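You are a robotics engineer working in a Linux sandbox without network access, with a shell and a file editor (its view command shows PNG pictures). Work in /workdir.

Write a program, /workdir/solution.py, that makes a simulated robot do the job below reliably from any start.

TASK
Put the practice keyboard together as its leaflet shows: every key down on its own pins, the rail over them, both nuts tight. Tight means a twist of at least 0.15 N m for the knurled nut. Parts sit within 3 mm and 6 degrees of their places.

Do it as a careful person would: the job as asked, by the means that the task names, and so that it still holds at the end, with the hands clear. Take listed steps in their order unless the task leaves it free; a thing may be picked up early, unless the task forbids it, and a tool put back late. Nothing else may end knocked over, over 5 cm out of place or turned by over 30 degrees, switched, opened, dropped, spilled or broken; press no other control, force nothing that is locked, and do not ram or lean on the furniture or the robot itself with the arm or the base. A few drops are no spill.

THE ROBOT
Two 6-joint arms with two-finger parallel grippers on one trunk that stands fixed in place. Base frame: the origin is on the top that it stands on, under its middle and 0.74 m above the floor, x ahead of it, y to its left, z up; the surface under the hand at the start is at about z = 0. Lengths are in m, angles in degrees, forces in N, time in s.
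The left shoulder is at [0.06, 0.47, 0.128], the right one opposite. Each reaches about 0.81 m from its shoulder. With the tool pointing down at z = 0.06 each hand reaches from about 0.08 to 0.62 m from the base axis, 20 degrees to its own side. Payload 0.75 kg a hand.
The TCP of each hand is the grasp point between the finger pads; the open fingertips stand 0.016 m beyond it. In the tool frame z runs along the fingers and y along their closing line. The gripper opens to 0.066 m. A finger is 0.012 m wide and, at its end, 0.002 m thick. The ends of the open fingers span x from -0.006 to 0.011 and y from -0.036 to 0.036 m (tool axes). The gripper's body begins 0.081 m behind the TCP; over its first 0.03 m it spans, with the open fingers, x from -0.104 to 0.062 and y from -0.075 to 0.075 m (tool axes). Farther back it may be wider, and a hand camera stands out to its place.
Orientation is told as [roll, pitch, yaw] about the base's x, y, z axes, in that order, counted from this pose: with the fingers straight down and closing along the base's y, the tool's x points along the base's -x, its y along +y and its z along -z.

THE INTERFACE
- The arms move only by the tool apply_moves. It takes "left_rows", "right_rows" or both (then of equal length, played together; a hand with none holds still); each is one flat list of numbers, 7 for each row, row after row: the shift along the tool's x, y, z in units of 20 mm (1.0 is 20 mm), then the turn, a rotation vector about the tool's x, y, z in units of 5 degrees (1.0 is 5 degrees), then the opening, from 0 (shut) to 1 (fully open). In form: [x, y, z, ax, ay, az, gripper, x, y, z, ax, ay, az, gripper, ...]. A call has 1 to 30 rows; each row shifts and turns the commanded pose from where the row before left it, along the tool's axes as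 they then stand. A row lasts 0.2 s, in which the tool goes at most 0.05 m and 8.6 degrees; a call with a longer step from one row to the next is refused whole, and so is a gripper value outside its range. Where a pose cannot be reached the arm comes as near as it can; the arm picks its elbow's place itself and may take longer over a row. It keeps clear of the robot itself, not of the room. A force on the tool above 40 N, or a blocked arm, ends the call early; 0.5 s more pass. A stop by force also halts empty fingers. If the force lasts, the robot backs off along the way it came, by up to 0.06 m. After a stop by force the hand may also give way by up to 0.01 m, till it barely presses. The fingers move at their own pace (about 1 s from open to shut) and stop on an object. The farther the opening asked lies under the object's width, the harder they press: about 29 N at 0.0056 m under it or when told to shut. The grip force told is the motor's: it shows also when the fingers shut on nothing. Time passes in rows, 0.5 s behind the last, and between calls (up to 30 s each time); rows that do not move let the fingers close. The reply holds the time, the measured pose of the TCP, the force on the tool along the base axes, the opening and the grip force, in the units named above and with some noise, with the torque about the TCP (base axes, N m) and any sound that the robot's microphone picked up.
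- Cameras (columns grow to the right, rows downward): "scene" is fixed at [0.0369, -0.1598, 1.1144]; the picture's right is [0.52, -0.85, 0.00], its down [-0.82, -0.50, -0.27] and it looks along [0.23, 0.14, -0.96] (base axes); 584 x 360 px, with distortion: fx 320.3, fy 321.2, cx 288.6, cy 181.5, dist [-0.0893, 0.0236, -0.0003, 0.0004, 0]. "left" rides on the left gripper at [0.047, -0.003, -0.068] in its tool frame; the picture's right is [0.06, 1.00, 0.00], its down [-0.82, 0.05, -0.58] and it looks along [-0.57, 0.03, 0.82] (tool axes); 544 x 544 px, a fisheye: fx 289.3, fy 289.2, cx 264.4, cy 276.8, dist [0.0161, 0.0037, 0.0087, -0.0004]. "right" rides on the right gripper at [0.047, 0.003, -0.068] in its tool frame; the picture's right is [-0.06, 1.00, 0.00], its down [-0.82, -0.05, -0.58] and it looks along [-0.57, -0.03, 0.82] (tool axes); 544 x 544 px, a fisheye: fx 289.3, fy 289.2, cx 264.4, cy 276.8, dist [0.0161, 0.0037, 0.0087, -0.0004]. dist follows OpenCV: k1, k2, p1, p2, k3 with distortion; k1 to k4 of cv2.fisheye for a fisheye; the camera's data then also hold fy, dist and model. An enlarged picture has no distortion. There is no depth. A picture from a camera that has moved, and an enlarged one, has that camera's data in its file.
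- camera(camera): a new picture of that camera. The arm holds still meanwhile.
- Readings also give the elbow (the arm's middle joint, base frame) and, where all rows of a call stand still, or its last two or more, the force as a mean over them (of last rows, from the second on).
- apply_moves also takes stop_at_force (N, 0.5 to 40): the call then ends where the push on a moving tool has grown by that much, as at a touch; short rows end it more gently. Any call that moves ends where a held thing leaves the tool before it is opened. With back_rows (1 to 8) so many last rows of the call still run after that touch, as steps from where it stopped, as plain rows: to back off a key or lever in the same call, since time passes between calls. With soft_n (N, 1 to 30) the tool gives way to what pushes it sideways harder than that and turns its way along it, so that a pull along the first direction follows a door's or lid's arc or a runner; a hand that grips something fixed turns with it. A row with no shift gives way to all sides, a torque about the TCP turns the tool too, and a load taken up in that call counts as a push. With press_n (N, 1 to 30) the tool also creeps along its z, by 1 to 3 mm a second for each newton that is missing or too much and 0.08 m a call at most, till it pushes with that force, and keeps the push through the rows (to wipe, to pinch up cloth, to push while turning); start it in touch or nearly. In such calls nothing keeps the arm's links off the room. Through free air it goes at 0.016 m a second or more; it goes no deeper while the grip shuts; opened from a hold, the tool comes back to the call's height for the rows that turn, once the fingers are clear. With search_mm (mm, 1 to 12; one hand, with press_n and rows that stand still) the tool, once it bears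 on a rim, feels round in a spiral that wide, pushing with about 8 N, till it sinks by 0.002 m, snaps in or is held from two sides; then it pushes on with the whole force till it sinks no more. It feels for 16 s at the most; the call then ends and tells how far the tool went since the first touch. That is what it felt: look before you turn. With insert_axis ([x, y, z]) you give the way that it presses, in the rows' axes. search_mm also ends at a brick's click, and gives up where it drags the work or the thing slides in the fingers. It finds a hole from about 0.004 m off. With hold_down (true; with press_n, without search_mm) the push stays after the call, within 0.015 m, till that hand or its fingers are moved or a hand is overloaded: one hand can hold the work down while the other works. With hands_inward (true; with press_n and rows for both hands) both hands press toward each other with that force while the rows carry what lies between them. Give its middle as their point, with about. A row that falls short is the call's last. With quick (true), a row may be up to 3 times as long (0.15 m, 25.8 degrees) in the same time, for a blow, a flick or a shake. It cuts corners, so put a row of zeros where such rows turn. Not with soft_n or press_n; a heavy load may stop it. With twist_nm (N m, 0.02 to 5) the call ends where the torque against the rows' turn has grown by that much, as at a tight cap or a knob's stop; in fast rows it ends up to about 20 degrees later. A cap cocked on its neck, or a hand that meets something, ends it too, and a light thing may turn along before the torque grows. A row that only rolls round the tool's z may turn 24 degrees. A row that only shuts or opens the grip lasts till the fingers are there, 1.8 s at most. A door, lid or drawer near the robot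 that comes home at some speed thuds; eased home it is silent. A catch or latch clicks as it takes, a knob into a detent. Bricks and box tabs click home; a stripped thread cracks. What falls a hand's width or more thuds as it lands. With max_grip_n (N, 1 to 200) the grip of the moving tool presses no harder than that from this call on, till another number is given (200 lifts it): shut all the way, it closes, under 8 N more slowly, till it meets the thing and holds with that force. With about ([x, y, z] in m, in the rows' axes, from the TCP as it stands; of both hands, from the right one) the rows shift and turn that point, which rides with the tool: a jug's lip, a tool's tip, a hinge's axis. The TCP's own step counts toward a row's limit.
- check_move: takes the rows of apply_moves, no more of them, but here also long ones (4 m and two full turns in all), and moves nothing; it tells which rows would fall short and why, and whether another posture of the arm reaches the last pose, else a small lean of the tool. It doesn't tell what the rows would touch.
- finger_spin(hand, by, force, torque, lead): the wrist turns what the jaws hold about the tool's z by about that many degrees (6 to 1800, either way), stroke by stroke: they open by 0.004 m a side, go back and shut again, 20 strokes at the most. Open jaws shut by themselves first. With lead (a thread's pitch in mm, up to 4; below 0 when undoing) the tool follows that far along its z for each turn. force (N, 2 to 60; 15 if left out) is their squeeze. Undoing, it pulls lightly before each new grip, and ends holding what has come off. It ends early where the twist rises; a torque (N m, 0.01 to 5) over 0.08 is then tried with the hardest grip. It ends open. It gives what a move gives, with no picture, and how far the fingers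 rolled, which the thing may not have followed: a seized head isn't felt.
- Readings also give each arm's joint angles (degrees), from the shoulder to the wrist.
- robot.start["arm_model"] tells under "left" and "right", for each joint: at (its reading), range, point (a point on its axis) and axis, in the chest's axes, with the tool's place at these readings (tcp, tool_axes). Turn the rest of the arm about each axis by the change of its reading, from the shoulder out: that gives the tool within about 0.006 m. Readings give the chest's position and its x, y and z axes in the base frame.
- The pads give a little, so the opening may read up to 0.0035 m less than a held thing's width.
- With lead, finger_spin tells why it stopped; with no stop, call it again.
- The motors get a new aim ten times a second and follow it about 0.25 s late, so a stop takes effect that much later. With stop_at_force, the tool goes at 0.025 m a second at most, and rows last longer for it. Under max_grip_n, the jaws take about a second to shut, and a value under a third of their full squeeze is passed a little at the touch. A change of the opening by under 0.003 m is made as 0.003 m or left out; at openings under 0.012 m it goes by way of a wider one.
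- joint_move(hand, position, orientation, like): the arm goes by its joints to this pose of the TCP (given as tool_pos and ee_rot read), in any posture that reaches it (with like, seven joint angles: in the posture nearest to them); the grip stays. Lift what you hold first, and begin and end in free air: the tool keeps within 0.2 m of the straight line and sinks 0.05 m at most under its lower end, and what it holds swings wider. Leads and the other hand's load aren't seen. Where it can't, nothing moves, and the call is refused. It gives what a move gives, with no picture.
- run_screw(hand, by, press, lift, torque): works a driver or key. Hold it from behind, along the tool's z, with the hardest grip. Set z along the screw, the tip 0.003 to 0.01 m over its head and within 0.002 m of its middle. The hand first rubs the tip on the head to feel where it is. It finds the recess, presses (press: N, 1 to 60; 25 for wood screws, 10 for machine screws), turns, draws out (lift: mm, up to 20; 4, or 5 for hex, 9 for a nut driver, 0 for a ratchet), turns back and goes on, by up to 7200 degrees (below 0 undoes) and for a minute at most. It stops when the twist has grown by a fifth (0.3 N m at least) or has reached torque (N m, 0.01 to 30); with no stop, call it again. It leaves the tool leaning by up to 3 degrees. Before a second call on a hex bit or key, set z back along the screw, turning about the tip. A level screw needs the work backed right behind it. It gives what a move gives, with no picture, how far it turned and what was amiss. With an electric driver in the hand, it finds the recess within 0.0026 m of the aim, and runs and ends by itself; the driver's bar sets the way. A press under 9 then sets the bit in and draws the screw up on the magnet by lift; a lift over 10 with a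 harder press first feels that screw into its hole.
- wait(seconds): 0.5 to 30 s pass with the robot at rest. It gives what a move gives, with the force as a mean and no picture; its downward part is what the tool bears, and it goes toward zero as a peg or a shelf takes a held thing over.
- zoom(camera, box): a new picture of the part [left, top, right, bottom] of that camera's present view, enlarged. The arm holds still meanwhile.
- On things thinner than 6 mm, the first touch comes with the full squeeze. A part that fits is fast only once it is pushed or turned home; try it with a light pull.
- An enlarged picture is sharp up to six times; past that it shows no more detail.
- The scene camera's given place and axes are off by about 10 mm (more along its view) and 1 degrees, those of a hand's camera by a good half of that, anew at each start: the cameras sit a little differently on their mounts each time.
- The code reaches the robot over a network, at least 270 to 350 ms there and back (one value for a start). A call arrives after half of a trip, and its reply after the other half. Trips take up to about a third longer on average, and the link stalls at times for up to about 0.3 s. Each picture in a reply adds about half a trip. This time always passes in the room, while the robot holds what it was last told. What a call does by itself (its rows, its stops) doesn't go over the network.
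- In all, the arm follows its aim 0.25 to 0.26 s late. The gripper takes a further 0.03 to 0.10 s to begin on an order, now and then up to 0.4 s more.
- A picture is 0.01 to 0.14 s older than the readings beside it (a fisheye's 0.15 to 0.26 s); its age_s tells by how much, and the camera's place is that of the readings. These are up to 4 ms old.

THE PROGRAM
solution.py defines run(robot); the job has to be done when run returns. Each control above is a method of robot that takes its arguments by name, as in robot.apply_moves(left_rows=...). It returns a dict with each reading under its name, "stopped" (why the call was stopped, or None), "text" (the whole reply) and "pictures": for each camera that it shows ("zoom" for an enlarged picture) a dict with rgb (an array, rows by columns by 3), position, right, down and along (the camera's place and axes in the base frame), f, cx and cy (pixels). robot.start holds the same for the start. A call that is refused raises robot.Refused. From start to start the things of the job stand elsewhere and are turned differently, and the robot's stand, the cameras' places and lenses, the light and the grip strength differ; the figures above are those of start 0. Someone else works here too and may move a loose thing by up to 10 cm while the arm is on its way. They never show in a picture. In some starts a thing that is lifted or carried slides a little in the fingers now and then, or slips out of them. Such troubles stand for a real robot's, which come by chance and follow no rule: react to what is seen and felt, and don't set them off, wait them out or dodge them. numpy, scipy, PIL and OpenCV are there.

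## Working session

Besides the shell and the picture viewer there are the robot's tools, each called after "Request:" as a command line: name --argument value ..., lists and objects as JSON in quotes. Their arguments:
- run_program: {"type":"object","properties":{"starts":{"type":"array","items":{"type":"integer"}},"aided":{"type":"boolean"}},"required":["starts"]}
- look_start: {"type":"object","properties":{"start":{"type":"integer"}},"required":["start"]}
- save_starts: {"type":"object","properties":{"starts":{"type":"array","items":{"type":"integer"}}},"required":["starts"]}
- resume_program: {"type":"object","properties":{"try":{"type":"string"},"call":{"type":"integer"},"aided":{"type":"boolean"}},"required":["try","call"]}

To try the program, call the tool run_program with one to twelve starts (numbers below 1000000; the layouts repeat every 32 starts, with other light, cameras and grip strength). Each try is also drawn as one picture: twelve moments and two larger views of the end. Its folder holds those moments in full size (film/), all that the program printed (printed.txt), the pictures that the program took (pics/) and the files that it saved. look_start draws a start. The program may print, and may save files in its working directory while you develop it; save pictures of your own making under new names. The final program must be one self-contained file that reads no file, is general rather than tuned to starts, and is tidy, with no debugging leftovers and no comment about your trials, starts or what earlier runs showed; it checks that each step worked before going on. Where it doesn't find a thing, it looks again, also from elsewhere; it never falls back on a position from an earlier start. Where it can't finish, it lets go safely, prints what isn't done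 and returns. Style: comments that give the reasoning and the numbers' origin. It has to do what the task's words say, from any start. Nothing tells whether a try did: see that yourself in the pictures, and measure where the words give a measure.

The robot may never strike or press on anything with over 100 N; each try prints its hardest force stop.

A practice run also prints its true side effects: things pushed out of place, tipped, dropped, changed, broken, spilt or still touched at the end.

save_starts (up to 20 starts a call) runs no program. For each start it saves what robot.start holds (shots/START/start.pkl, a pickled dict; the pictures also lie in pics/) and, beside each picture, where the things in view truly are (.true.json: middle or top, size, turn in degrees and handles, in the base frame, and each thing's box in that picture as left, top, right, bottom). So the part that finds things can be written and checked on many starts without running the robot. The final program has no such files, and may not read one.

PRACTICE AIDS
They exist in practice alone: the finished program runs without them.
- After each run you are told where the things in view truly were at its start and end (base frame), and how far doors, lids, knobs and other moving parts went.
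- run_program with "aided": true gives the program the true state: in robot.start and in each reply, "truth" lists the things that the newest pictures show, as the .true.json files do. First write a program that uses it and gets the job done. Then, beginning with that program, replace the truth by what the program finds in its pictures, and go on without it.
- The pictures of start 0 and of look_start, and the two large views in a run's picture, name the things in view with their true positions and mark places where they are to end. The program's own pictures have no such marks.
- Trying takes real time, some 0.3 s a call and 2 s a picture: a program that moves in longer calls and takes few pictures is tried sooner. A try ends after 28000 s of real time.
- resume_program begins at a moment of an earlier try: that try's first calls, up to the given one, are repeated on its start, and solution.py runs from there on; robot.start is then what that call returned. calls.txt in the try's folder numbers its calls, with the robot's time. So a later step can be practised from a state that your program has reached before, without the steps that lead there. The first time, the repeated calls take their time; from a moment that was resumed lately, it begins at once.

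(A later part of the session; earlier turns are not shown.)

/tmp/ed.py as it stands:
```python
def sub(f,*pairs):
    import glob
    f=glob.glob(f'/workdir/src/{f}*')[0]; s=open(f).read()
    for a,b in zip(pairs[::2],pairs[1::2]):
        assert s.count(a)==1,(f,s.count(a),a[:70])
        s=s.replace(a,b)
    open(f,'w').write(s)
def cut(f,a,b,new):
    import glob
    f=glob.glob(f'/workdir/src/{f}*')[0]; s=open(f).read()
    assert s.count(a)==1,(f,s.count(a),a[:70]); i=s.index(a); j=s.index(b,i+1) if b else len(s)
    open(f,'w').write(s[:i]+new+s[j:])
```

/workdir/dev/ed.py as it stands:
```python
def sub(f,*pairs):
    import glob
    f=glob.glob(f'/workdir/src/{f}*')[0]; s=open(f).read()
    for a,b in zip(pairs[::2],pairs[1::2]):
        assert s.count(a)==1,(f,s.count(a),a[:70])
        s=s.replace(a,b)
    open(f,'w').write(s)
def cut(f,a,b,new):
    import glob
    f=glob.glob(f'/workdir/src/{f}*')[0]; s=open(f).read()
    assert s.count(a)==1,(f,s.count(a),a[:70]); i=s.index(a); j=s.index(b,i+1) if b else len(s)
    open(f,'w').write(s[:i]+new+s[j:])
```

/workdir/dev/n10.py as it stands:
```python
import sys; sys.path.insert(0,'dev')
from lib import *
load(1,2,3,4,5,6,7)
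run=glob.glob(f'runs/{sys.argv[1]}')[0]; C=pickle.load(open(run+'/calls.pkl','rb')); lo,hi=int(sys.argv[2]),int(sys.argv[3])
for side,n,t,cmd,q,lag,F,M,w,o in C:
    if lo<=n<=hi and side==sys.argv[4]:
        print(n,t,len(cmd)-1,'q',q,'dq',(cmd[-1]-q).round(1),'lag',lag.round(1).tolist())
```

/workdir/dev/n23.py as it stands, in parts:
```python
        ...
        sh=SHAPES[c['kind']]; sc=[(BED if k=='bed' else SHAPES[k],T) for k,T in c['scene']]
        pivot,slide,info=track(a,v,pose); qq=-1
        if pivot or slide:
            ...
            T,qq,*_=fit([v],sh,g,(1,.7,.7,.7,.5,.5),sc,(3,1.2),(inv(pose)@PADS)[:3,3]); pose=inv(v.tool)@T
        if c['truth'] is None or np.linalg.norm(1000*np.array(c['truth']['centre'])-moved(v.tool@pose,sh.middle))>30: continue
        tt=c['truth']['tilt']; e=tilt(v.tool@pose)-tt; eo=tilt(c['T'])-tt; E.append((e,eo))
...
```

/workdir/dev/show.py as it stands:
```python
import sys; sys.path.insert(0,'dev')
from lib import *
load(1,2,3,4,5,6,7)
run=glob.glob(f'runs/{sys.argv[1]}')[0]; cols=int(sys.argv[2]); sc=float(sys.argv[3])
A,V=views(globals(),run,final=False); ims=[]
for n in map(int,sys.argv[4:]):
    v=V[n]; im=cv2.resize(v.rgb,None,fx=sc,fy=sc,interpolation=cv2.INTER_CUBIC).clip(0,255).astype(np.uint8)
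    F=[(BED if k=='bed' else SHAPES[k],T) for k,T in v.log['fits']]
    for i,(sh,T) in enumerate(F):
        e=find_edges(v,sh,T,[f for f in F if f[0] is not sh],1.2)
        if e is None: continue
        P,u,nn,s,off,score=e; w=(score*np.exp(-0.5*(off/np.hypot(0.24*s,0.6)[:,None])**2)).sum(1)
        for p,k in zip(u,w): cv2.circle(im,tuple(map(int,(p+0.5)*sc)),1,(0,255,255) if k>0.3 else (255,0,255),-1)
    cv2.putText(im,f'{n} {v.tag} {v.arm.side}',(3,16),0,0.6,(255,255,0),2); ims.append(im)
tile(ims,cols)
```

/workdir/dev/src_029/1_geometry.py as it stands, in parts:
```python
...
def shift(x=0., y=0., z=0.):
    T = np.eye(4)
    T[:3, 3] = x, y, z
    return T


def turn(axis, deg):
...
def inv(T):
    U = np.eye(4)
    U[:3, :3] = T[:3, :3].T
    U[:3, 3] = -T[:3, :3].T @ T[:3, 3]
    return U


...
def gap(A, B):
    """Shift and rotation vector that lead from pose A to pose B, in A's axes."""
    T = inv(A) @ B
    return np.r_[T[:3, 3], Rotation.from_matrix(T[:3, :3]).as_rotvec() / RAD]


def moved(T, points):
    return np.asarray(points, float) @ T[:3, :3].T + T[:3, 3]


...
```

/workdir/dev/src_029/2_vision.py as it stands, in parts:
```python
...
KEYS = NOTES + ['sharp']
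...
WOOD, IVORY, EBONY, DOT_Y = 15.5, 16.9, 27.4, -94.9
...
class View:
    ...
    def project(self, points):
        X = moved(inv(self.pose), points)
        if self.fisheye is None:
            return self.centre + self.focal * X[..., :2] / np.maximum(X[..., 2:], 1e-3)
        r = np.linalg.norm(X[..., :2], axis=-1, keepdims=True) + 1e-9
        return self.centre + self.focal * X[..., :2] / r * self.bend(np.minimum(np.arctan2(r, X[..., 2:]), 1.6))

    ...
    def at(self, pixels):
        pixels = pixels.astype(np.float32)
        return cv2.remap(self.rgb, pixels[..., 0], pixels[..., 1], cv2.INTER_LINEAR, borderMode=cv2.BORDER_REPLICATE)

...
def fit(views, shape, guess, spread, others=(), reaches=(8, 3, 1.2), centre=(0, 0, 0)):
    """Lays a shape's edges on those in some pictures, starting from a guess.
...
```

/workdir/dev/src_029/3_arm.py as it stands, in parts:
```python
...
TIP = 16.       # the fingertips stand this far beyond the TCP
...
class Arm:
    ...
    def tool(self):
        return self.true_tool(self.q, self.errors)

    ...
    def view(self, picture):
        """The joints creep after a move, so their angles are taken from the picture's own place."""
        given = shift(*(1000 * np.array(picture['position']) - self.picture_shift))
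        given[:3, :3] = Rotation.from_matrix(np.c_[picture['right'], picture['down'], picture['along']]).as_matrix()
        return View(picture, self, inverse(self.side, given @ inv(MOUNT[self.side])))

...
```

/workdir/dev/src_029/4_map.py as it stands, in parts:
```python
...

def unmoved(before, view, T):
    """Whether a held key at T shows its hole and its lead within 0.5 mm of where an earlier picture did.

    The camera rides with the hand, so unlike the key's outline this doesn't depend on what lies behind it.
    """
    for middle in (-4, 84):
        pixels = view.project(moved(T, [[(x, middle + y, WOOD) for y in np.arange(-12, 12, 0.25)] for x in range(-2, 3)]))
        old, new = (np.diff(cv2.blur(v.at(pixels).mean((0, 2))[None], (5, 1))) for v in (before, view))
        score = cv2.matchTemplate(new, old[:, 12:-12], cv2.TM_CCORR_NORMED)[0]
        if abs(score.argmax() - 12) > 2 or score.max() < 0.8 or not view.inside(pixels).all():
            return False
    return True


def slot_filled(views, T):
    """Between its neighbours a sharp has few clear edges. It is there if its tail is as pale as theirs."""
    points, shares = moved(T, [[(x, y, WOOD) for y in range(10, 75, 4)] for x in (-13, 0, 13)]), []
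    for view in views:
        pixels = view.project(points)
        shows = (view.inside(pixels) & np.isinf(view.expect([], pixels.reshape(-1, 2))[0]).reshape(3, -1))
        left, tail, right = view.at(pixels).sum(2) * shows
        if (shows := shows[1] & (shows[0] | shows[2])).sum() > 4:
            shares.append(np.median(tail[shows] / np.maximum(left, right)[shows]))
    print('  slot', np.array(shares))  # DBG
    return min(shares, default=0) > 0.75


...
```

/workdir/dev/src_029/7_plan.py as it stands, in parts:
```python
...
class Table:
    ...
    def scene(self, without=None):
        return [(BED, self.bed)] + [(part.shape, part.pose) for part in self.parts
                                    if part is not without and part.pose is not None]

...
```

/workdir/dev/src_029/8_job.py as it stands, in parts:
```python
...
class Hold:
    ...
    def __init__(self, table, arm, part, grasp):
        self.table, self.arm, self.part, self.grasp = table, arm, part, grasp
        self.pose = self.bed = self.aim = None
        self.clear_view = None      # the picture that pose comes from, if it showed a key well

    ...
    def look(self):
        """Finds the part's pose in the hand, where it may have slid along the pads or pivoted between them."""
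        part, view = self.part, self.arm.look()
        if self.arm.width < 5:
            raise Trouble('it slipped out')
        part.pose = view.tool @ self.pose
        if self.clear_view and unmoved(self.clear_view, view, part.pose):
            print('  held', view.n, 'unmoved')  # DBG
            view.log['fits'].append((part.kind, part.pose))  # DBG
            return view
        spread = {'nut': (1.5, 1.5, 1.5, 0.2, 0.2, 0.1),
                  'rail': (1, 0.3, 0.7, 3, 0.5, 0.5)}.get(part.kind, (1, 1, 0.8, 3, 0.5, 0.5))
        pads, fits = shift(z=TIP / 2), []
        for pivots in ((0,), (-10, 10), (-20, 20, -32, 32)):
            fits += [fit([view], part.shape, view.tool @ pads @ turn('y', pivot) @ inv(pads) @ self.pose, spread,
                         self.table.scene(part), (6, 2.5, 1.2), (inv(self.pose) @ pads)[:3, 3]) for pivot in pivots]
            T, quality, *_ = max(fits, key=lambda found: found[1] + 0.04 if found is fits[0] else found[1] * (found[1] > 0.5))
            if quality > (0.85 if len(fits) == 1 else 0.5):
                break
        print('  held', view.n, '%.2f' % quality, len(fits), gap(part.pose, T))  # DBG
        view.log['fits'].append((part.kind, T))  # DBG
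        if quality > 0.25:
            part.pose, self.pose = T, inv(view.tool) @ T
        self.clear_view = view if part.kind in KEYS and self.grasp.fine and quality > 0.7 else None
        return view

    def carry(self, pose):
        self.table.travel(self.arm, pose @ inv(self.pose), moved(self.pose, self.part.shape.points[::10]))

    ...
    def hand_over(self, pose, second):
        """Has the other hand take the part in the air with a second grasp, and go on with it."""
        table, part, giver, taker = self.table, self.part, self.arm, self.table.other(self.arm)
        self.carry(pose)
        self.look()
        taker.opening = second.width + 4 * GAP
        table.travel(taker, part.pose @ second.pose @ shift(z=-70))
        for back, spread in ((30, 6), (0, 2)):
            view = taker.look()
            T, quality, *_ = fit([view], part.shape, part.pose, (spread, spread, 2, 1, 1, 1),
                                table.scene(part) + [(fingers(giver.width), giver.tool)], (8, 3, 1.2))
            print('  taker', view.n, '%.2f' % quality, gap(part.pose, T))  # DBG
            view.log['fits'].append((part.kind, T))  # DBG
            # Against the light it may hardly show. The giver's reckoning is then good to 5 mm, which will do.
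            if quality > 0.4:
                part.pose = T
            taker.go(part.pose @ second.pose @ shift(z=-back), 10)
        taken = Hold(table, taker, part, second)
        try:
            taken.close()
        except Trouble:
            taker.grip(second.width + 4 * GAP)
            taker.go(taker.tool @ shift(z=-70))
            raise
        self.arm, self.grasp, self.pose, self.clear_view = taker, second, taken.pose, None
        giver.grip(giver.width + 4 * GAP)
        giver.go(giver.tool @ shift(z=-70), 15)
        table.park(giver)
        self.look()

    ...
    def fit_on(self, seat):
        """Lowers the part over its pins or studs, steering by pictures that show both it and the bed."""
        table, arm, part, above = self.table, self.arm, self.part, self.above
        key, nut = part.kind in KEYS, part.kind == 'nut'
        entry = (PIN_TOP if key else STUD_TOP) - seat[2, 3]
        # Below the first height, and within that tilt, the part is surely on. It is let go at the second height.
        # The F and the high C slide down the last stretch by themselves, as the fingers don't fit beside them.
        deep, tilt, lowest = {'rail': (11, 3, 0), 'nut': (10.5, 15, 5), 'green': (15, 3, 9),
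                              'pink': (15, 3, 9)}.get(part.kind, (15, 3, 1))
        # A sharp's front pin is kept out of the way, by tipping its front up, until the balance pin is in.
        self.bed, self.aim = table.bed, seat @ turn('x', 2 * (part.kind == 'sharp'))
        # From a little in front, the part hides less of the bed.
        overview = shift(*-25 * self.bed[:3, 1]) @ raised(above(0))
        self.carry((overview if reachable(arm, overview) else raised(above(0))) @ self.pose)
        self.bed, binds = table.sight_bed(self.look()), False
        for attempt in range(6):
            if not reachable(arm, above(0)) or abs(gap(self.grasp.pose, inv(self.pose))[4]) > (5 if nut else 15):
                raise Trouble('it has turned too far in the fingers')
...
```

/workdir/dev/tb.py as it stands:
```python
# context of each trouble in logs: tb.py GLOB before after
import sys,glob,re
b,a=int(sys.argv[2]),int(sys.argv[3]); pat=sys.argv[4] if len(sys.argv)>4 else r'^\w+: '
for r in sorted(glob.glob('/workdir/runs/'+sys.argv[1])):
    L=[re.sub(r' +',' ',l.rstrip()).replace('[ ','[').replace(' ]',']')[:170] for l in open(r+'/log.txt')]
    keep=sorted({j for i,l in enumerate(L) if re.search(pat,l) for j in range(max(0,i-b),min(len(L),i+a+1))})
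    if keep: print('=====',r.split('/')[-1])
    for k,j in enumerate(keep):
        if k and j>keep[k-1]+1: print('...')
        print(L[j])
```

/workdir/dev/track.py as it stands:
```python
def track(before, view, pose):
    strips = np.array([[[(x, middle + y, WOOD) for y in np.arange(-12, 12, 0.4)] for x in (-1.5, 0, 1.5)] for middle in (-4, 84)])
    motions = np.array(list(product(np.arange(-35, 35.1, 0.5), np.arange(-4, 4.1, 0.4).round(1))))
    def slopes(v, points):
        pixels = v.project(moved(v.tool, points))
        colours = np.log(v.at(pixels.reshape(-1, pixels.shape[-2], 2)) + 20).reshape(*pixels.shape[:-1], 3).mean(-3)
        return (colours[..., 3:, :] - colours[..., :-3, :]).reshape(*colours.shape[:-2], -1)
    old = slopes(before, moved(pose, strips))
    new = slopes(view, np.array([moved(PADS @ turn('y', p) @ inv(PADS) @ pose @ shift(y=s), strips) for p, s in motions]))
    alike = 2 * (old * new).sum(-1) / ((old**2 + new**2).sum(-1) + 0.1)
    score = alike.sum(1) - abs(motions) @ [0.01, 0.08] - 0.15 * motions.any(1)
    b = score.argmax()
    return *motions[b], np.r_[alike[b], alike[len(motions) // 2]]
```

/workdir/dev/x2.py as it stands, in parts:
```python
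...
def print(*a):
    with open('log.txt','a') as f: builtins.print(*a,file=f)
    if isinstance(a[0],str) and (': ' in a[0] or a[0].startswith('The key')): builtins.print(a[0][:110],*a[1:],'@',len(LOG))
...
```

```bash
cd /workdir; OMP_NUM_THREADS=1 python3 dev/n23.py -v | cut -c1-130 | awk '$0 !~ / 0.0 -0.0 /' | head -90
```

```text
024_start130 59 yellow true 2 old 2.5 new 2.0 3.0 -0.0 [0.91 0.74 0.15 0.3 ] 0.78
024_start139 57 yellow true 4 old 3.9 new 3.4 4.0 0.4 [0.89 0.92 0.7  0.12] 0.99
024_start139 83 blue true 3 old 3.0 new 2.6 3.0 -0.4 [ 0.94  0.93  0.23 -0.01] 0.91
024_start139 117 sharp true 2 old 2.4 new 2.1 4.5 -0.4 [0.84 0.91 0.14 0.28] 0.72
024_start139 124 sharp true 2 old 8.6 new 1.4 3.5 -0.8 [0.76 0.88 0.01 0.  ] 0.67
024_start143 41 red true 18 old 15.6 new 18.6 -19.0 -0.4 [0.79 0.92 0.07 0.02] 0.65
024_start144 115 sharp true 3 old 2.0 new 3.0 -1.0 -0.0 [0.93 0.89 0.63 0.  ] 0.77
024_start151 39 red true 2 old 1.5 new 4.7 -5.0 -0.8 [ 0.58  0.6   0.68 -0.01] 0.65
024_start151 41 red true 1 old 0.6 new 8.8 -5.0 -0.8 [0.95 0.87 1.   0.31] 0.42
024_start156 67 teal true 4 old 4.0 new 3.5 4.5 -0.4 [0.9  0.86 0.17 0.01] 0.93
024_start158 73 teal true 3 old 3.7 new 3.2 3.0 -0.4 [0.95 0.85 0.26 0.03] 0.80
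024_start158 108 sharp true 12 old 11.4 new 12.5 -10.0 -0.8 [0.71 0.91 0.09 0.03] 0.57
024_start158 124 sharp true 5 old 4.3 new 5.4 -3.5 -0.0 [0.79 0.86 0.19 0.01] 0.65
027_start130 39 red true 4 old 4.1 new 4.2 4.5 -0.8 [0.96 0.79 0.17 0.08] 0.79
027_start130 94 pink true 5 old 4.8 new 4.9 5.0 -0.8 [ 0.97  0.94  0.09 -0.06] 0.77
027_start130 104 sharp true 20 old 28.3 new 20.3 -9.0 -0.0 [ 0.84  0.84 -0.11  0.01] 0.46
027_start130 160 sharp true 20 old 19.2 new 20.8 -18.5 -0.0 [0.51 0.71 0.31 0.02] 0.53
027_start130 168 sharp true 2 old 6.2 new 2.0 4.0 -0.0 [ 0.77  0.72 -0.09 -0.02] 0.76
027_start146 123 sharp true 9 old 8.8 new 8.8 -7.5 -0.0 [ 0.81  0.86 -0.03 -0.02] 0.82
027_start157 46 orange true 4 old 4.0 new 4.0 3.5 -0.4 [ 0.97  0.74  0.27 -0.02] 1.00
027_start157 52 orange true 8 old 7.2 new 7.3 9.0 -0.0 [ 0.95  0.   -0.02  0.  ] 0.83
027_start157 54 orange true 5 old 4.1 new 4.0 4.0 -0.8 [ 0.97  0.04 -0.02 -0.01] 0.82
027_start157 56 orange true 9 old 8.3 new 7.8 8.5 -1.2 [ 0.93  0.21 -0.08  0.01] 0.60
027_start157 57 orange true 4 old 4.2 new 4.1 -3.5 0.4 [0.88 0.09 0.1  0.1 ] 0.83
027_start157 110 purple true 0 old 0.6 new 0.6 -0.5 -0.0 [0.93 0.93 0.88 0.35] 0.95
027_start157 117 pink true 0 old 0.3 new 0.3 -0.5 -0.0 [0.96 0.91 0.96 0.71] 0.92
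027_start157 138 sharp true 11 old 10.6 new 10.9 -9.5 -1.6 [0.43 0.88 0.39 0.01] 0.78
027_start157 147 sharp true 20 old 0.8 new 20.5 -19.0 -0.0 [ 0.27  0.69  0.47 -0.01] 0.45
027_start157 148 sharp true 18 old 0.9 new 18.5 3.5 0.8 [ 0.88  0.91  0.72 -0.31] 0.46
028_start130 50 orange true 3 old 2.9 new 2.9 2.5 -0.0 [ 0.96  0.84  0.86 -0.56] 0.70
028_start130 99 sharp true 1 old 0.6 new 0.6 2.5 -0.0 [ 0.95  0.77  0.34 -0.57] 0.73
028_start130 113 sharp true 1 old 4.3 new 0.8 3.0 -0.0 [ 0.93  0.65  0.06 -0.57] 0.77
028_start133 39 red true 3 old 3.0 new 3.0 2.5 -0.4 [ 0.95  0.2   0.16 -0.04] 0.93
028_start133 75 blue true 3 old 2.4 new 2.4 2.0 -0.8 [ 0.94  0.79  0.2  -0.57] 0.97
028_start133 114 sharp true 1 old 0.9 new 0.9 2.5 -0.4 [ 0.89  0.93 -0.01 -0.43] 0.78
028_start133 119 sharp true 0 old 0.5 new 0.5 2.5 -0.0 [ 0.84  0.73  0.6  -0.  ] 0.81
028_start146 128 sharp true 2 old 2.0 new 1.9 0.5 1.6 [0.64 0.7  0.03 0.75] 0.44
029_start167 54 yellow true 4 old 4.2 new 4.2 -4.0 0.4 [ 0.95  0.92  0.57 -0.33] 0.92
029_start167 55 yellow true 1 old 0.3 new 0.3 -0.5 -0.0 [0.78 0.94 0.78 0.53] 0.94
029_start170 39 red true 0 old 0.5 new 0.5 0.5 -0.0 [ 0.91  0.15  0.94 -0.05] 0.78
029_start170 53 yellow true 0 old 0.4 new 3.2 -4.5 -1.6 [ 0.89  0.51  0.97 -0.  ] 0.50
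029_start170 54 yellow true 1 old 0.8 new 5.7 -3.0 -0.8 [ 0.95  0.41  1.   -0.01] 0.46
029_start170 55 yellow true 0 old 0.5 new 9.1 -3.5 -0.8 [0.97 0.83 1.   0.07] 0.37
029_start170 67 teal true 0 old 0.2 new 4.5 -5.0 -0.8 [0.91 0.5  0.97 0.02] 0.49
029_start170 119 sharp true 28 old 4.0 new 28.6 -5.5 -1.2 [ 0.7   0.25 -0.11 -0.02] 0.57
029_start170 143 sharp true 2 old 1.1 new 1.4 0.5 -0.0 [ 0.57  0.08  0.56 -0.09] 0.33
029_start173 41 red true 11 old 11.4 new 11.5 -11.0 0.8 [ 0.93  0.91 -0.39 -0.01] 0.62
029_start173 64 green true 1 old 0.4 new 0.4 -0.5 -0.0 [0.87 0.82 0.83 0.13] 0.92
029_start173 115 sharp true 11 old 12.0 new 12.0 -10.0 0.4 [ 0.81  0.88 -0.07 -0.01] 0.50
029_start175 39 red true 4 old 3.7 new 3.7 3.5 0.4 [0.89 0.56 0.75 0.01] 1.00
029_start175 57 yellow true 4 old 3.7 new 3.6 2.5 -0.4 [0.93 0.73 0.12 0.01] 0.99
029_start175 89 purple true 4 old 3.6 new 3.6 3.5 -0.0 [0.91 0.52 0.45 0.01] 1.00
029_start175 128 sharp true 3 old 3.3 new 3.2 5.0 0.4 [0.75 0.91 0.09 0.47] 0.79
029_start176 113 sharp true 1 old 0.5 new 0.6 2.5 -0.0 [ 0.91  0.87  0.04 -0.24] 0.65
029_start176 121 sharp true 1 old 1.3 new 1.6 4.0 -0.4 [ 0.81  0.83  0.16 -0.04] 0.56
029_start176 122 sharp true 3 old 17.7 new 2.9 -1.5 -0.0 [0.92 0.94 0.72 0.  ] 0.52
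029_start176 142 sharp true 2 old 26.8 new 2.1 -0.5 -0.0 [0.96 0.9  0.97 0.69] 0.41
029_start177 50 orange true 5 old 5.1 new 5.2 5.0 -0.8 [0.96 0.86 0.14 0.53] 0.82
029_start177 96 pink true 6 old 5.4 new 5.4 5.0 -0.4 [0.98 0.74 0.16 0.67] 0.88
029_start177 115 sharp true 3 old 3.8 new 2.6 4.5 1.2 [0.9  0.19 0.13 0.05] 0.67
029_start177 117 sharp true 7 old 6.2 new 7.8 -5.5 -1.2 [ 0.87  0.87  0.13 -0.02] 0.57
029_start177 131 sharp true 3 old 0.9 new 0.2 2.0 -1.2 [ 0.72  0.12 -0.36 -0.03] 0.56
029_start183 102 pink true 0 old 0.6 new 0.6 -0.5 0.4 [0.95 0.9  0.9  0.12] 0.94
029_start189 78 orange true 4 old 3.4 new 3.4 3.0 0.4 [0.93 0.69 0.41 0.08] 0.91
029_start189 93 yellow true 3 old 2.4 new 2.4 2.5 -0.0 [ 0.9   0.79  0.48 -0.37] 0.83
029_start189 109 teal true 1 old 0.7 new 0.7 -1.0 0.4 [ 0.93  0.85  0.81 -0.04] 0.83
029_start189 128 pink true 3 old 3.5 new 3.5 3.5 -0.0 [0.93 0.81 0.14 0.04] 0.82
029_start189 142 sharp true 1 old 0.5 new 0.5 2.0 -0.0 [ 0.45  0.43  0.08 -0.22] 0.82
029_start189 156 sharp true 4 old 3.8 new 3.8 -2.0 -0.4 [ 0.94  0.84  0.7  -0.  ] 0.70
029_start189 169 sharp true 3 old 3.9 new 3.0 5.0 0.4 [ 0.74  0.76 -0.01 -0.01] 0.69
029_start190 62 yellow true 3 old 2.8 new 2.8 3.0 -0.0 [ 0.81  0.71  0.31 -0.1 ] 1.00
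029_start190 66 yellow true 0 old 0.4 new 4.9 -6.0 -0.8 [0.92 0.44 0.99 0.07] 0.52
029_start190 67 yellow true 0 old 0.6 new 5.5 -2.5 -0.4 [0.99 0.33 1.   0.11] 0.53
029_start190 73 green true 4 old 3.9 new 3.9 3.5 -0.4 [0.99 0.06 0.33 0.01] 0.78
029_start190 94 purple true 2 old 2.5 new 2.7 3.0 -0.4 [0.98 0.02 0.35 0.01] 0.75
029_start190 150 pink true 1 old 0.3 new 5.4 -6.5 -1.2 [ 0.82  0.63  0.89 -0.02] 0.49
029_start190 180 sharp true 20 old 1.6 new 20.5 -8.5 -0.0 [ 0.8   0.86 -0.34  0.02] 0.52
1010 moved 77 [17 33] [10 19] [0.52 0.77] 182.773108959198
```

```bash
cd /workdir; cat > /tmp/e1.py <<'EOF'
import sys; sys.path.insert(0,'dev')
from ed import *
cut(4,"def unmoved(","def slot_filled",'''def pivoted(angle):
    """A turn about the line between the pads, in the tool's frame."""
    return shift(z=TIP / 2) @ turn('y', angle) @ shift(z=-TIP / 2)


def tracked(before, view, pose):
    """A key's pose in the hand, from how its hole and its lead have shifted since an earlier picture. None: unmoved.

    The camera rides with the hand, so unlike the key's outline this doesn't depend on what lies behind it.
    """
    strips = [[[(x, middle + y, WOOD) for y in np.arange(-12, 12, 0.4)] for x in (-1.5, 0, 1.5)] for middle in (-4, 84)]

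    def slopes(view, poses):
        pixels = view.project(np.array([moved(view.tool @ T, strips) for T in poses]))
        colours = np.log(view.at(pixels.reshape(-1, 60, 2)) + 20).reshape(-1, 2, 3, 60, 3).mean(2)
        return colours[:, :, 3:] - colours[:, :, :-3]

    motions = np.array([(0, 0), *product(np.arange(-35, 35, 0.5), np.arange(-4, 4, 0.4))])
    poses = [pivoted(angle) @ pose @ shift(y=slide) for angle, slide in motions]
    old, new = slopes(before, [pose]), slopes(view, poses)
    # 1 is a perfect match. A lead that is lost in the glare gives 0 everywhere.
    alike = 2 * (old * new).sum((2, 3)) / ((old**2 + new**2).sum((2, 3)) + 0.1)
    best = np.argmax(alike.sum(1) - abs(motions) @ [0.01, 0.08] - 0.15 * motions.any(1))
    print('   track', motions[best], alike[best], alike[0])  # DBG
    return poses[best] if best and alike[0, 0] < 0.88 else None


''')
cut(8,"""        part.pose = view.tool @ self.pose
        if self.clear_view""","""    def carry(self""","""        spread = {'nut': [1.5, 1.5, 1.5, 0.2, 0.2, 0.1],
                  'rail': [1, 0.3, 0.7, 3, 0.5, 0.5]}.get(part.kind, [1, 1, 0.8, 3, 0.5, 0.5])
        rounds, fits = [(0,), (-10, 10), (-20, 20, -32, 32)], []
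        if self.view:
            pose = tracked(self.view, view, self.pose)
            rounds, self.pose = ([], self.pose) if pose is None else ([(0,)], pose)
            # Over the other keys a sharp's tail has no outline to tell its tilt by.
            spread[3] = 0.7 if part.kind == 'sharp' else 3
        part.pose = view.tool @ self.pose
        for pivots in rounds:
            fits += [fit([view], part.shape, view.tool @ pivoted(pivot) @ self.pose, spread, self.table.scene(part),
                         (6, 2.5, 1.2), moved(inv(self.pose), [0, 0, TIP / 2])) for pivot in pivots]
            T, quality, *_ = max(fits, key=lambda found: found[1] + 0.04 if found is fits[0] else found[1] * (found[1] > 0.5))
            if quality > 0.25:
                part.pose = T
            if quality > (0.85 if len(fits) == 1 else 0.5):
                break
        print('  held', view.n, *('%.2f' % quality, len(fits), gap(view.tool @ self.pose, T)) if fits else ['unmoved'])  # DBG
        view.log['fits'].append((part.kind, part.pose))  # DBG
        self.pose = inv(view.tool) @ part.pose
        self.view = view if part.kind in KEYS and self.grasp.fine else None
        return view

""")
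sub(8,"self.clear_view = None      # the picture that pose comes from, if it showed a key well","self.view = None        # the last picture of a key in the fingers",
"self.pose, self.clear_view = taker","self.pose, self.view = taker",
"""        deep, tilt, lowest = {'rail': (11, 3, 0), 'nut': (10.5, 15, 5), 'green': (15, 3, 9),
                              'pink': (15, 3, 9)}.get(part.kind, (15, 3, 1))
        # A sharp's front pin is kept out of the way, by tipping its front up, until the balance pin is in.""",
"""        deep, tilt, lowest = {'rail': (11, 6, 0), 'nut': (10.5, 15, 5), 'green': (15, 7, 9),
                              'pink': (15, 7, 9)}.get(part.kind, (15, 7, 1))
        # A sharp goes in nose first, so the gap between its neighbours lines it up before its tail gets there.""")
EOF
python3 /tmp/e1.py; python3 - <<'EOF'
s=open('/workdir/dev/n23.py').read()
a=s.index("        pivot,slide,info=track"); b=s.index("        if c['truth'] is None")
s=s[:a]+"""        P=tracked(a,v,pose); qq=-1; pivot=slide=info=0
        if P is not None:
            nm+=1; pivot=1
            T,qq,*_=fit([v],sh,v.tool@P,(1,1,.8,.7 if c['kind']=='sharp' else 3,.5,.5),sc,(6,2.5,1.2),moved(inv(P),[0,0,TIP/2])); pose=inv(v.tool)@T if qq>0.25 else P
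"""+s[b:]
open('/workdir/dev/n23.py','w').write(s)
EOF
OMP_NUM_THREADS=1 python3 dev/n23.py | grep -v track
```

```text
029_start175 141 sharp true 0 old 2.0 new 2.0 0 0 0 -1.00
029_start177 131 sharp true 3 old 0.9 new 0.3 1 0 0 0.58
1010 moved 65 [ 2 33] [ 0 19] [0.45 0.77] 314.47166299819946
```

```bash
cd /workdir; python3 dev/tb.py '029*170' 10 14 | cut -c1-150 | grep -v anchor | head -50;  python3 dev/tb.py '029*166' 7 2 'did not get' | cut -c1-150;  python3 dev/tb.py '029*189' 3 22 'red:' | cut -c1-150 | grep -v anchor
```

```text
===== 029_start170
 RETRY False
 held 118 0.51 7 [-0.79 -7.21 -4.4 -13.69 0.45 0.47]
 bed 118 ['0.68'] [0.11 0. -0.25 -0.43 0.55 0.04]
 settled [0.04 0.3 28.2] ([0.273, -0.059, 0.083], 23, -178.0)
 held 119 0.23 7 [0.48 0.86 0.45 1.85 0.09 -0.44]
 bed 119 ['0.63'] [-0.26 -0.2 -0.36 -0.41 0.47 0.09]
 off [-0.1 1.21 14.99 0.42 0.43 -0.2] [-1.5, 5.2, 11.3] ([0.274, -0.058, 0.074], 28, -179.0)
 bed 120 ['0.54'] [0.16 0.38 -0.02 -0.21 0.43 -0.1]
 SEATED 120 0.28 [-0.64 -0.61 0.02 0.13 -0.06 0.23] ([0.253, -0.067, 0.045], 137, 3.0)
 slot [0.24]
sharp: it does not show in its place
 bed 121 ['0.51'] [-0.31 -0.35 -0.87 -0.13 0.25 -0.11]
 review sharp 0.28 [-0.54 3.06 -1.36 1.13 1.01 0.04]
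 slot [0.97 0.97 0.97]
 in slot 0.61 [0.93 1.13 -0.72 0.51 -0.18 0.18]
 slot [1. 1. 1.]
 in slot 0.62 [1.24 0.76 -0.05 -0.11 -0.19 1.09]
 slot [0.12 0.26 0.19]
 slot [1.01 0.93 1.1]
 in slot 0.12 [2.64 0.01 -0.28 -0.85 0.31 -0.06]
 slot [0.18 0.2 0.39]
 found sharp [247.49 -48.77 54.53] -11 270 tilt 120 err 6
FREE sharp right 270 30/90/-10/12 14.0 True
 sight 124 0.47 [5.36 -3.36 -1.97 0.37 0.76 0.71]
 sight 125 0.57 [0.39 -0.62 -0.01 0.16 -0.29 0.58]
 down -0.2 0.3 1.5
 width 0.0 16
sharp: the fingers closed to 0 mm
 bed 126 ['0.49'] [0.51 -0.26 -0.85 -0.25 0.25 0.07]
 slot [0.97 0.99 0.98]
 in slot 0.52 [0.31 1.3 0.15 -1.13 -0.27 0.08]
 slot [1. 1.01 1.]
 in slot 0.57 [-0.33 1. -0.44 -0.66 -0.26 -0.47]
 slot [0.18 0.34 0.44]
 slot [1.18 0.6 1.08]
 slot [0.2 0.39 0.48]
 found sharp [259.9 -48.93 55.17] 6 90 tilt 127 err 3
FREE sharp right 90 10/-90/10/12 14.0 True
 sight 129 0.81 [-0.81 0.1 0.32 -0.12 5.12 -0.39]
 sight 130 0.88 [-0.38 0.49 0.41 -0.15 -1.51 0.72]
 down 0.3 -1.1 0.7
 width 15.5 16
===== 029_start166
 held 143 0.79 3 [0.01 -0.09 0.11 0.56 -0.13 0.13]
 held 144 unmoved
sharp right -20/90/0/0 goal t 1096.0
 anchor right [-0.01 -0.11 -0.54 0.01 0.25 -0.01]
 sight 145 0.84 [0.11 -1.49 -1.1 -0.01 -0.22 0.02]
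 sight 146 0.88 [0.1 -0.08 0.25 0.09 0.06 0.01]
 down -1.5 2.4 -5.0
sharp: the hand did not get to it
 anchor left [0.6 -0.22 -0.44 -0.01 0.19 0.72]
 anchor left [-0.1 0.19 -0.31 0. 0.12 0.01]
===== 029_start189
 found nut [402.39 -237.73 0.] 0 0 tilt 0 err 120
red left -18/90/0/0 (array([97.24, 62.07]), 171) t 257.9
 sight 36 0.06 [7.75 -1.09 -0.17 0.04 -0.01 -3.84] -0.42
red: it is not where it was
 review yellow 0.64 [-0.11 -1.4 -0.19 -0.02 0.59 -0.01]
 review teal 0.68 [0.2 -0.5 0.59 -0.38 0.35 0.06]
 review pink 0.75 [0.17 -0.79 0.13 -0.24 0.12 0.14]
 review sharp 0.69 [0.53 -0.29 0.23 -0.27 -0.18 0.33]
 found rail [483.02 227.5 -1.19] -177 0 tilt 0 err 2
 found red [532.68 67.61 11.16] 0 180 tilt 141 err 440
FREE rail left 0 0/90/0/0 14.0 False
 sight 40 0.93 [0.49 -0.08 -0.73 -0.03 -0.01 -0.1]
 sight 41 0.70 [0.24 -0.05 0.38 -0.1 0.01 0.13]
 down -0.9 0.5 -1.5
 width 21.0 22
 held 42 0.61 3 [-0.13 0.25 0.79 1.29 0.05 -0.21]
 held 43 1.00 1 [0.19 -0.05 0.53 -0.39 0.04 0.14]
red: no hand gets to it
 found red [227.05 -230.8 0.] -88 0 tilt 0 err 2
red right -18/90/0/0 goal t 536.1
 sight 68 1.00 [-0.2 -0.14 -0.44 0.08 0.01 -0.09] 0.97
 sight 69 1.00 [0.05 0.32 0.17 0.08 0. 0.01] 0.70
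 down -0.5 0.8 0.5
 width 12.3 13
 held 70 0.97 1 [0.12 -0.32 0.22 0.17 0.02 0.16]
 held 71 unmoved
 bed 71 ['0.62'] [0.5 -0.16 0.39 0. -0.01 0.05]
 held 72 unmoved
 bed 72 ['0.48'] [-0.18 -0.19 0.38 -0. -0.01 -0.02]
 settled [0.51 -0.15 28.7] ([0.244, -0.123, 0.062], 0, 89.0)
 held 73 unmoved
 bed 73 ['0.52'] [-0.49 0.13 0.36 -0.01 -0.01 -0.02]
 off [0.58 -0.72 10.57 -0.1 -0.18 0.49] [-0.3, 0.4, 3.0] ([0.244, -0.123, 0.045], 0, 90.0)
 bed 74 ['0.68'] [0.6 -0.1 0.32 0.04 -0.03 -0.02]
 SEATED 74 1.00 [-0.72 -0.46 -0.7 -0.09 0.01 0.] ([0.244, -0.124, 0.033], 0, 89.0)
orange left -18/90/-20/0 (array([65.75, -169.06]), 173) t 480.3
 sight 75 1.00 [0.7 -0.27 -0.99 0.05 -0.01 -0.16] 0.70
```

```bash
cd /workdir; grep -vE "anchor" runs/029_start189/log.txt | head -22 | cut -c1-140; python3 dev/n10.py 029_start166 146 147 right | cut -c1-220 | head -20; python3 dev/show.py 029_start189 3 0.8 36 37 38 39 40 43
```

```text
cal 18 [0.21 0.15 0.35 0.16 0.08 0.05] [248.79 -39.45] 89.13723206379369
  found blue [ 346.4  -192.82    0.  ] -90 0 tilt 0 err 2
  found yellow [473.57  -6.83   0.  ] 2 0 tilt 0 err 2
  found pink [309.18 252.64   0.  ] -95 0 tilt 0 err 2
  found purple [ 302.56 -388.78    0.  ] -80 0 tilt 0 err 2
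  found teal [325.22 148.26   0.  ] -83 0 tilt 0 err 2
  found green [ 305.37 -448.01    0.  ] 91 0 tilt 0 err 4
  found orange [337.76 431.8    0.  ] -116 0 tilt 0 err 2
  found red [475.41 247.3    0.  ] 3 0 tilt 0 err 545
  found sharp [ 203.88 -323.03    0.  ] -81 0 tilt 0 err 3
  found sharp [261.51 334.59   0.  ] -80 0 tilt 0 err 3
  found sharp [331.55 199.11   0.  ] -90 0 tilt 0 err 2
  found sharp [ 325.9  -486.54    0.  ] -87 0 tilt 0 err 4
  found sharp [ 596.44 -381.32    0.  ] 72 0 tilt 0 err 3
  found nut [ 415.39 -115.98    0.  ] 0 0 tilt 0 err 2
  found nut [ 402.39 -237.73    0.  ] 0 0 tilt 0 err 120
red left -18/90/0/0 (array([97.24, 62.07]), 171) t 257.9
  sight 36 0.06 [ 7.75 -1.09 -0.17  0.04 -0.01 -3.84] -0.42
red: it is not where it was
  review yellow 0.64 [-0.11 -1.4  -0.19 -0.02  0.59 -0.01]
  review teal 0.68 [ 0.2  -0.5   0.59 -0.38  0.35  0.06]
  review pink 0.75 [ 0.17 -0.79  0.13 -0.24  0.12  0.14]
146 1142.7 6 q [67.23 39.53 62.4   0.31 77.04 51.76] dq [ 0.2 -0.3  0.1  0.2 -0.4  0.4] lag [[-0.0, -1.1, -0.9, -0.2, -0.1, -0.1], [0.1, -0.2, -0.1, 0.1, 0.2, 0.2]]
147 1145.4 6 q [67.38 39.45 63.58  0.33 75.57 52.29] dq [ 0.1 -0.1 -0.4  0.2  0.2 -0.1] lag [[-0.0, -1.1, -0.9, -0.2, -0.2, -0.1], [0.1, -0.2, -0.1, 0.1, 0.2, 0.2]]
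147 1147.5 6 q [67.38 41.08 65.35  0.4  73.23 52.06] dq [ 0.1 -0.6 -0.5  0.1 -0.3 -0.1] lag [[-0.0, -1.1, -0.9, -0.2, -0.0, -0.1], [0.1, -0.2, -0.2, 0.1, 0.2, 0.2]]
147 1148.5 1 q [67.36 41.17 65.27  0.43 72.87 52.04] dq [ 0.1 -0.7 -0.4  0.1  0.1 -0.1] lag [[-0.0, -1.1, -0.9, -0.2, -0.1, -0.1], [0.1, -0.4, -0.3, 0.1, 0.2, 0.2]]
147 1149.8 1 q [67.39 41.17 65.33  0.37 72.88 51.99] dq [ 0.1 -0.7 -0.5  0.1  0.1 -0.1] lag [[-0.0, -1.1, -0.9, -0.2, -0.1, -0.1], [0.1, -0.4, -0.3, 0.1, 0.2, 0.2]]
147 1152.7 10 q [67.44 38.5  53.44  0.39 88.37 52.12] dq [ 0.  -2.2 -0.9  0.1  0.4 -0.2] lag [[-0.0, -1.1, -0.9, -0.2, -0.1, -0.1], [0.1, -0.4, -0.3, 0.1, 0.2, 0.2]]
147 1159.1 22 q [  1.21 -26.91 120.56   0.74  84.26  -1.17] dq [-0.4 -0.7 -1.1  0.   0.4 -0.4] lag [[-0.0, -1.5, -0.9, -0.2, -0.1, -0.1], [0.1, -0.4, -0.3, 0.1, 0.2, 0.2]]
```

View /workdir/pics/m.png

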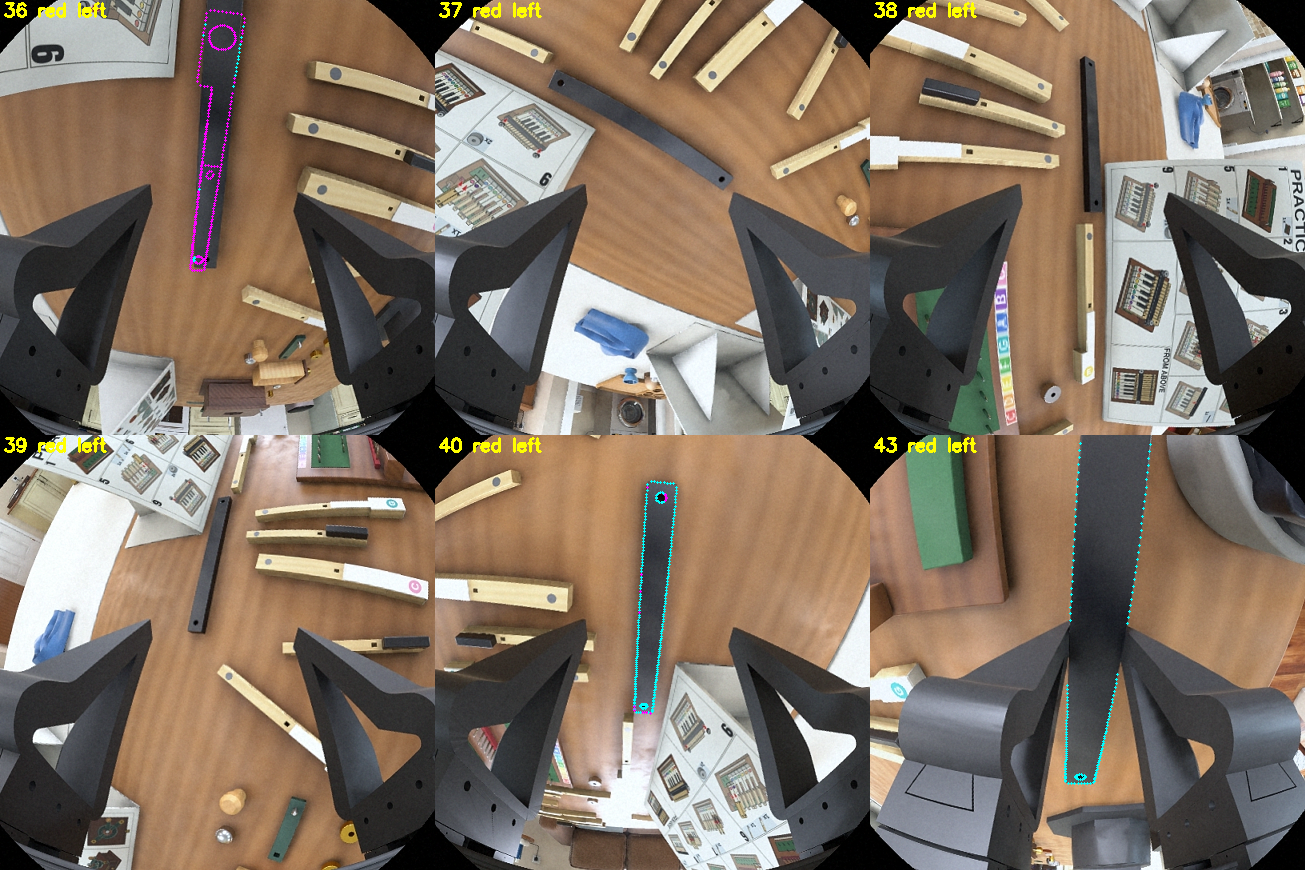

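```bash
cd /workdir; ls; ls src dev | head -150; wc -l src/*
```

```text
dev
pics
runs
shots
solution.py
src
start0
dev:
4_map_old.py
a1.py
ba0.pkl
ba0.py
ba1.py
ba2.pkl
ba2.py
ba3.pkl
ba3.py
ba4.py
ba5.py
base0.py
c1.py
c2.py
c3.py
c4.py
cal0.pkl
d1.py
d2.py
d3.py
d4.py
d5.py
d6.py
d7.py
d8.py
d9.py
ed.py
feet.pkl
geo.py
h0.py
h1.py
h2.py
h3.py
h4.py
holds.pkl
holds2.pkl
holds3.pkl
hunt.py
k1.py
lay.py
lg.py
lib.py
m1.py
m2.py
mk.sh
mkset.py
mock.py
n1.py
n10.py
n11.py
n12.py
n13.py
n14.py
n15.py
n16.py
n17.py
n18.py
n19.py
n2.py
n20.py
n21.py
n22.py
n23.py
n3.py
n4.py
n5.py
n6.py
n7.py
n8.py
n9.py
names.py
nuts.sh
p1.py
q1.py
q2.py
r99.py
resume.py
s1.py
s2.py
s3.py
s4.py
s5.py
s6.py
set
sharps.pkl
show.py
src_019
src_023
src_024
src_027
src_029
src_before_job
t1.py
t2.py
t3.py
t4.py
tb.py
tile.py
track.py
v1.py
v2.py
x1.py
x2.py
x3.py
x4.py
x5.py
xr.py

src:
1_geometry.py
2_vision.py
3_arm.py
4_map.py
5_cal.py
6_room.py
7_plan.py
8_job.py
   113 src/1_geometry.py
   301 src/2_vision.py
   165 src/3_arm.py
   224 src/4_map.py
    29 src/5_cal.py
    95 src/6_room.py
   227 src/7_plan.py
   720 src/8_job.py
  1874 total
```

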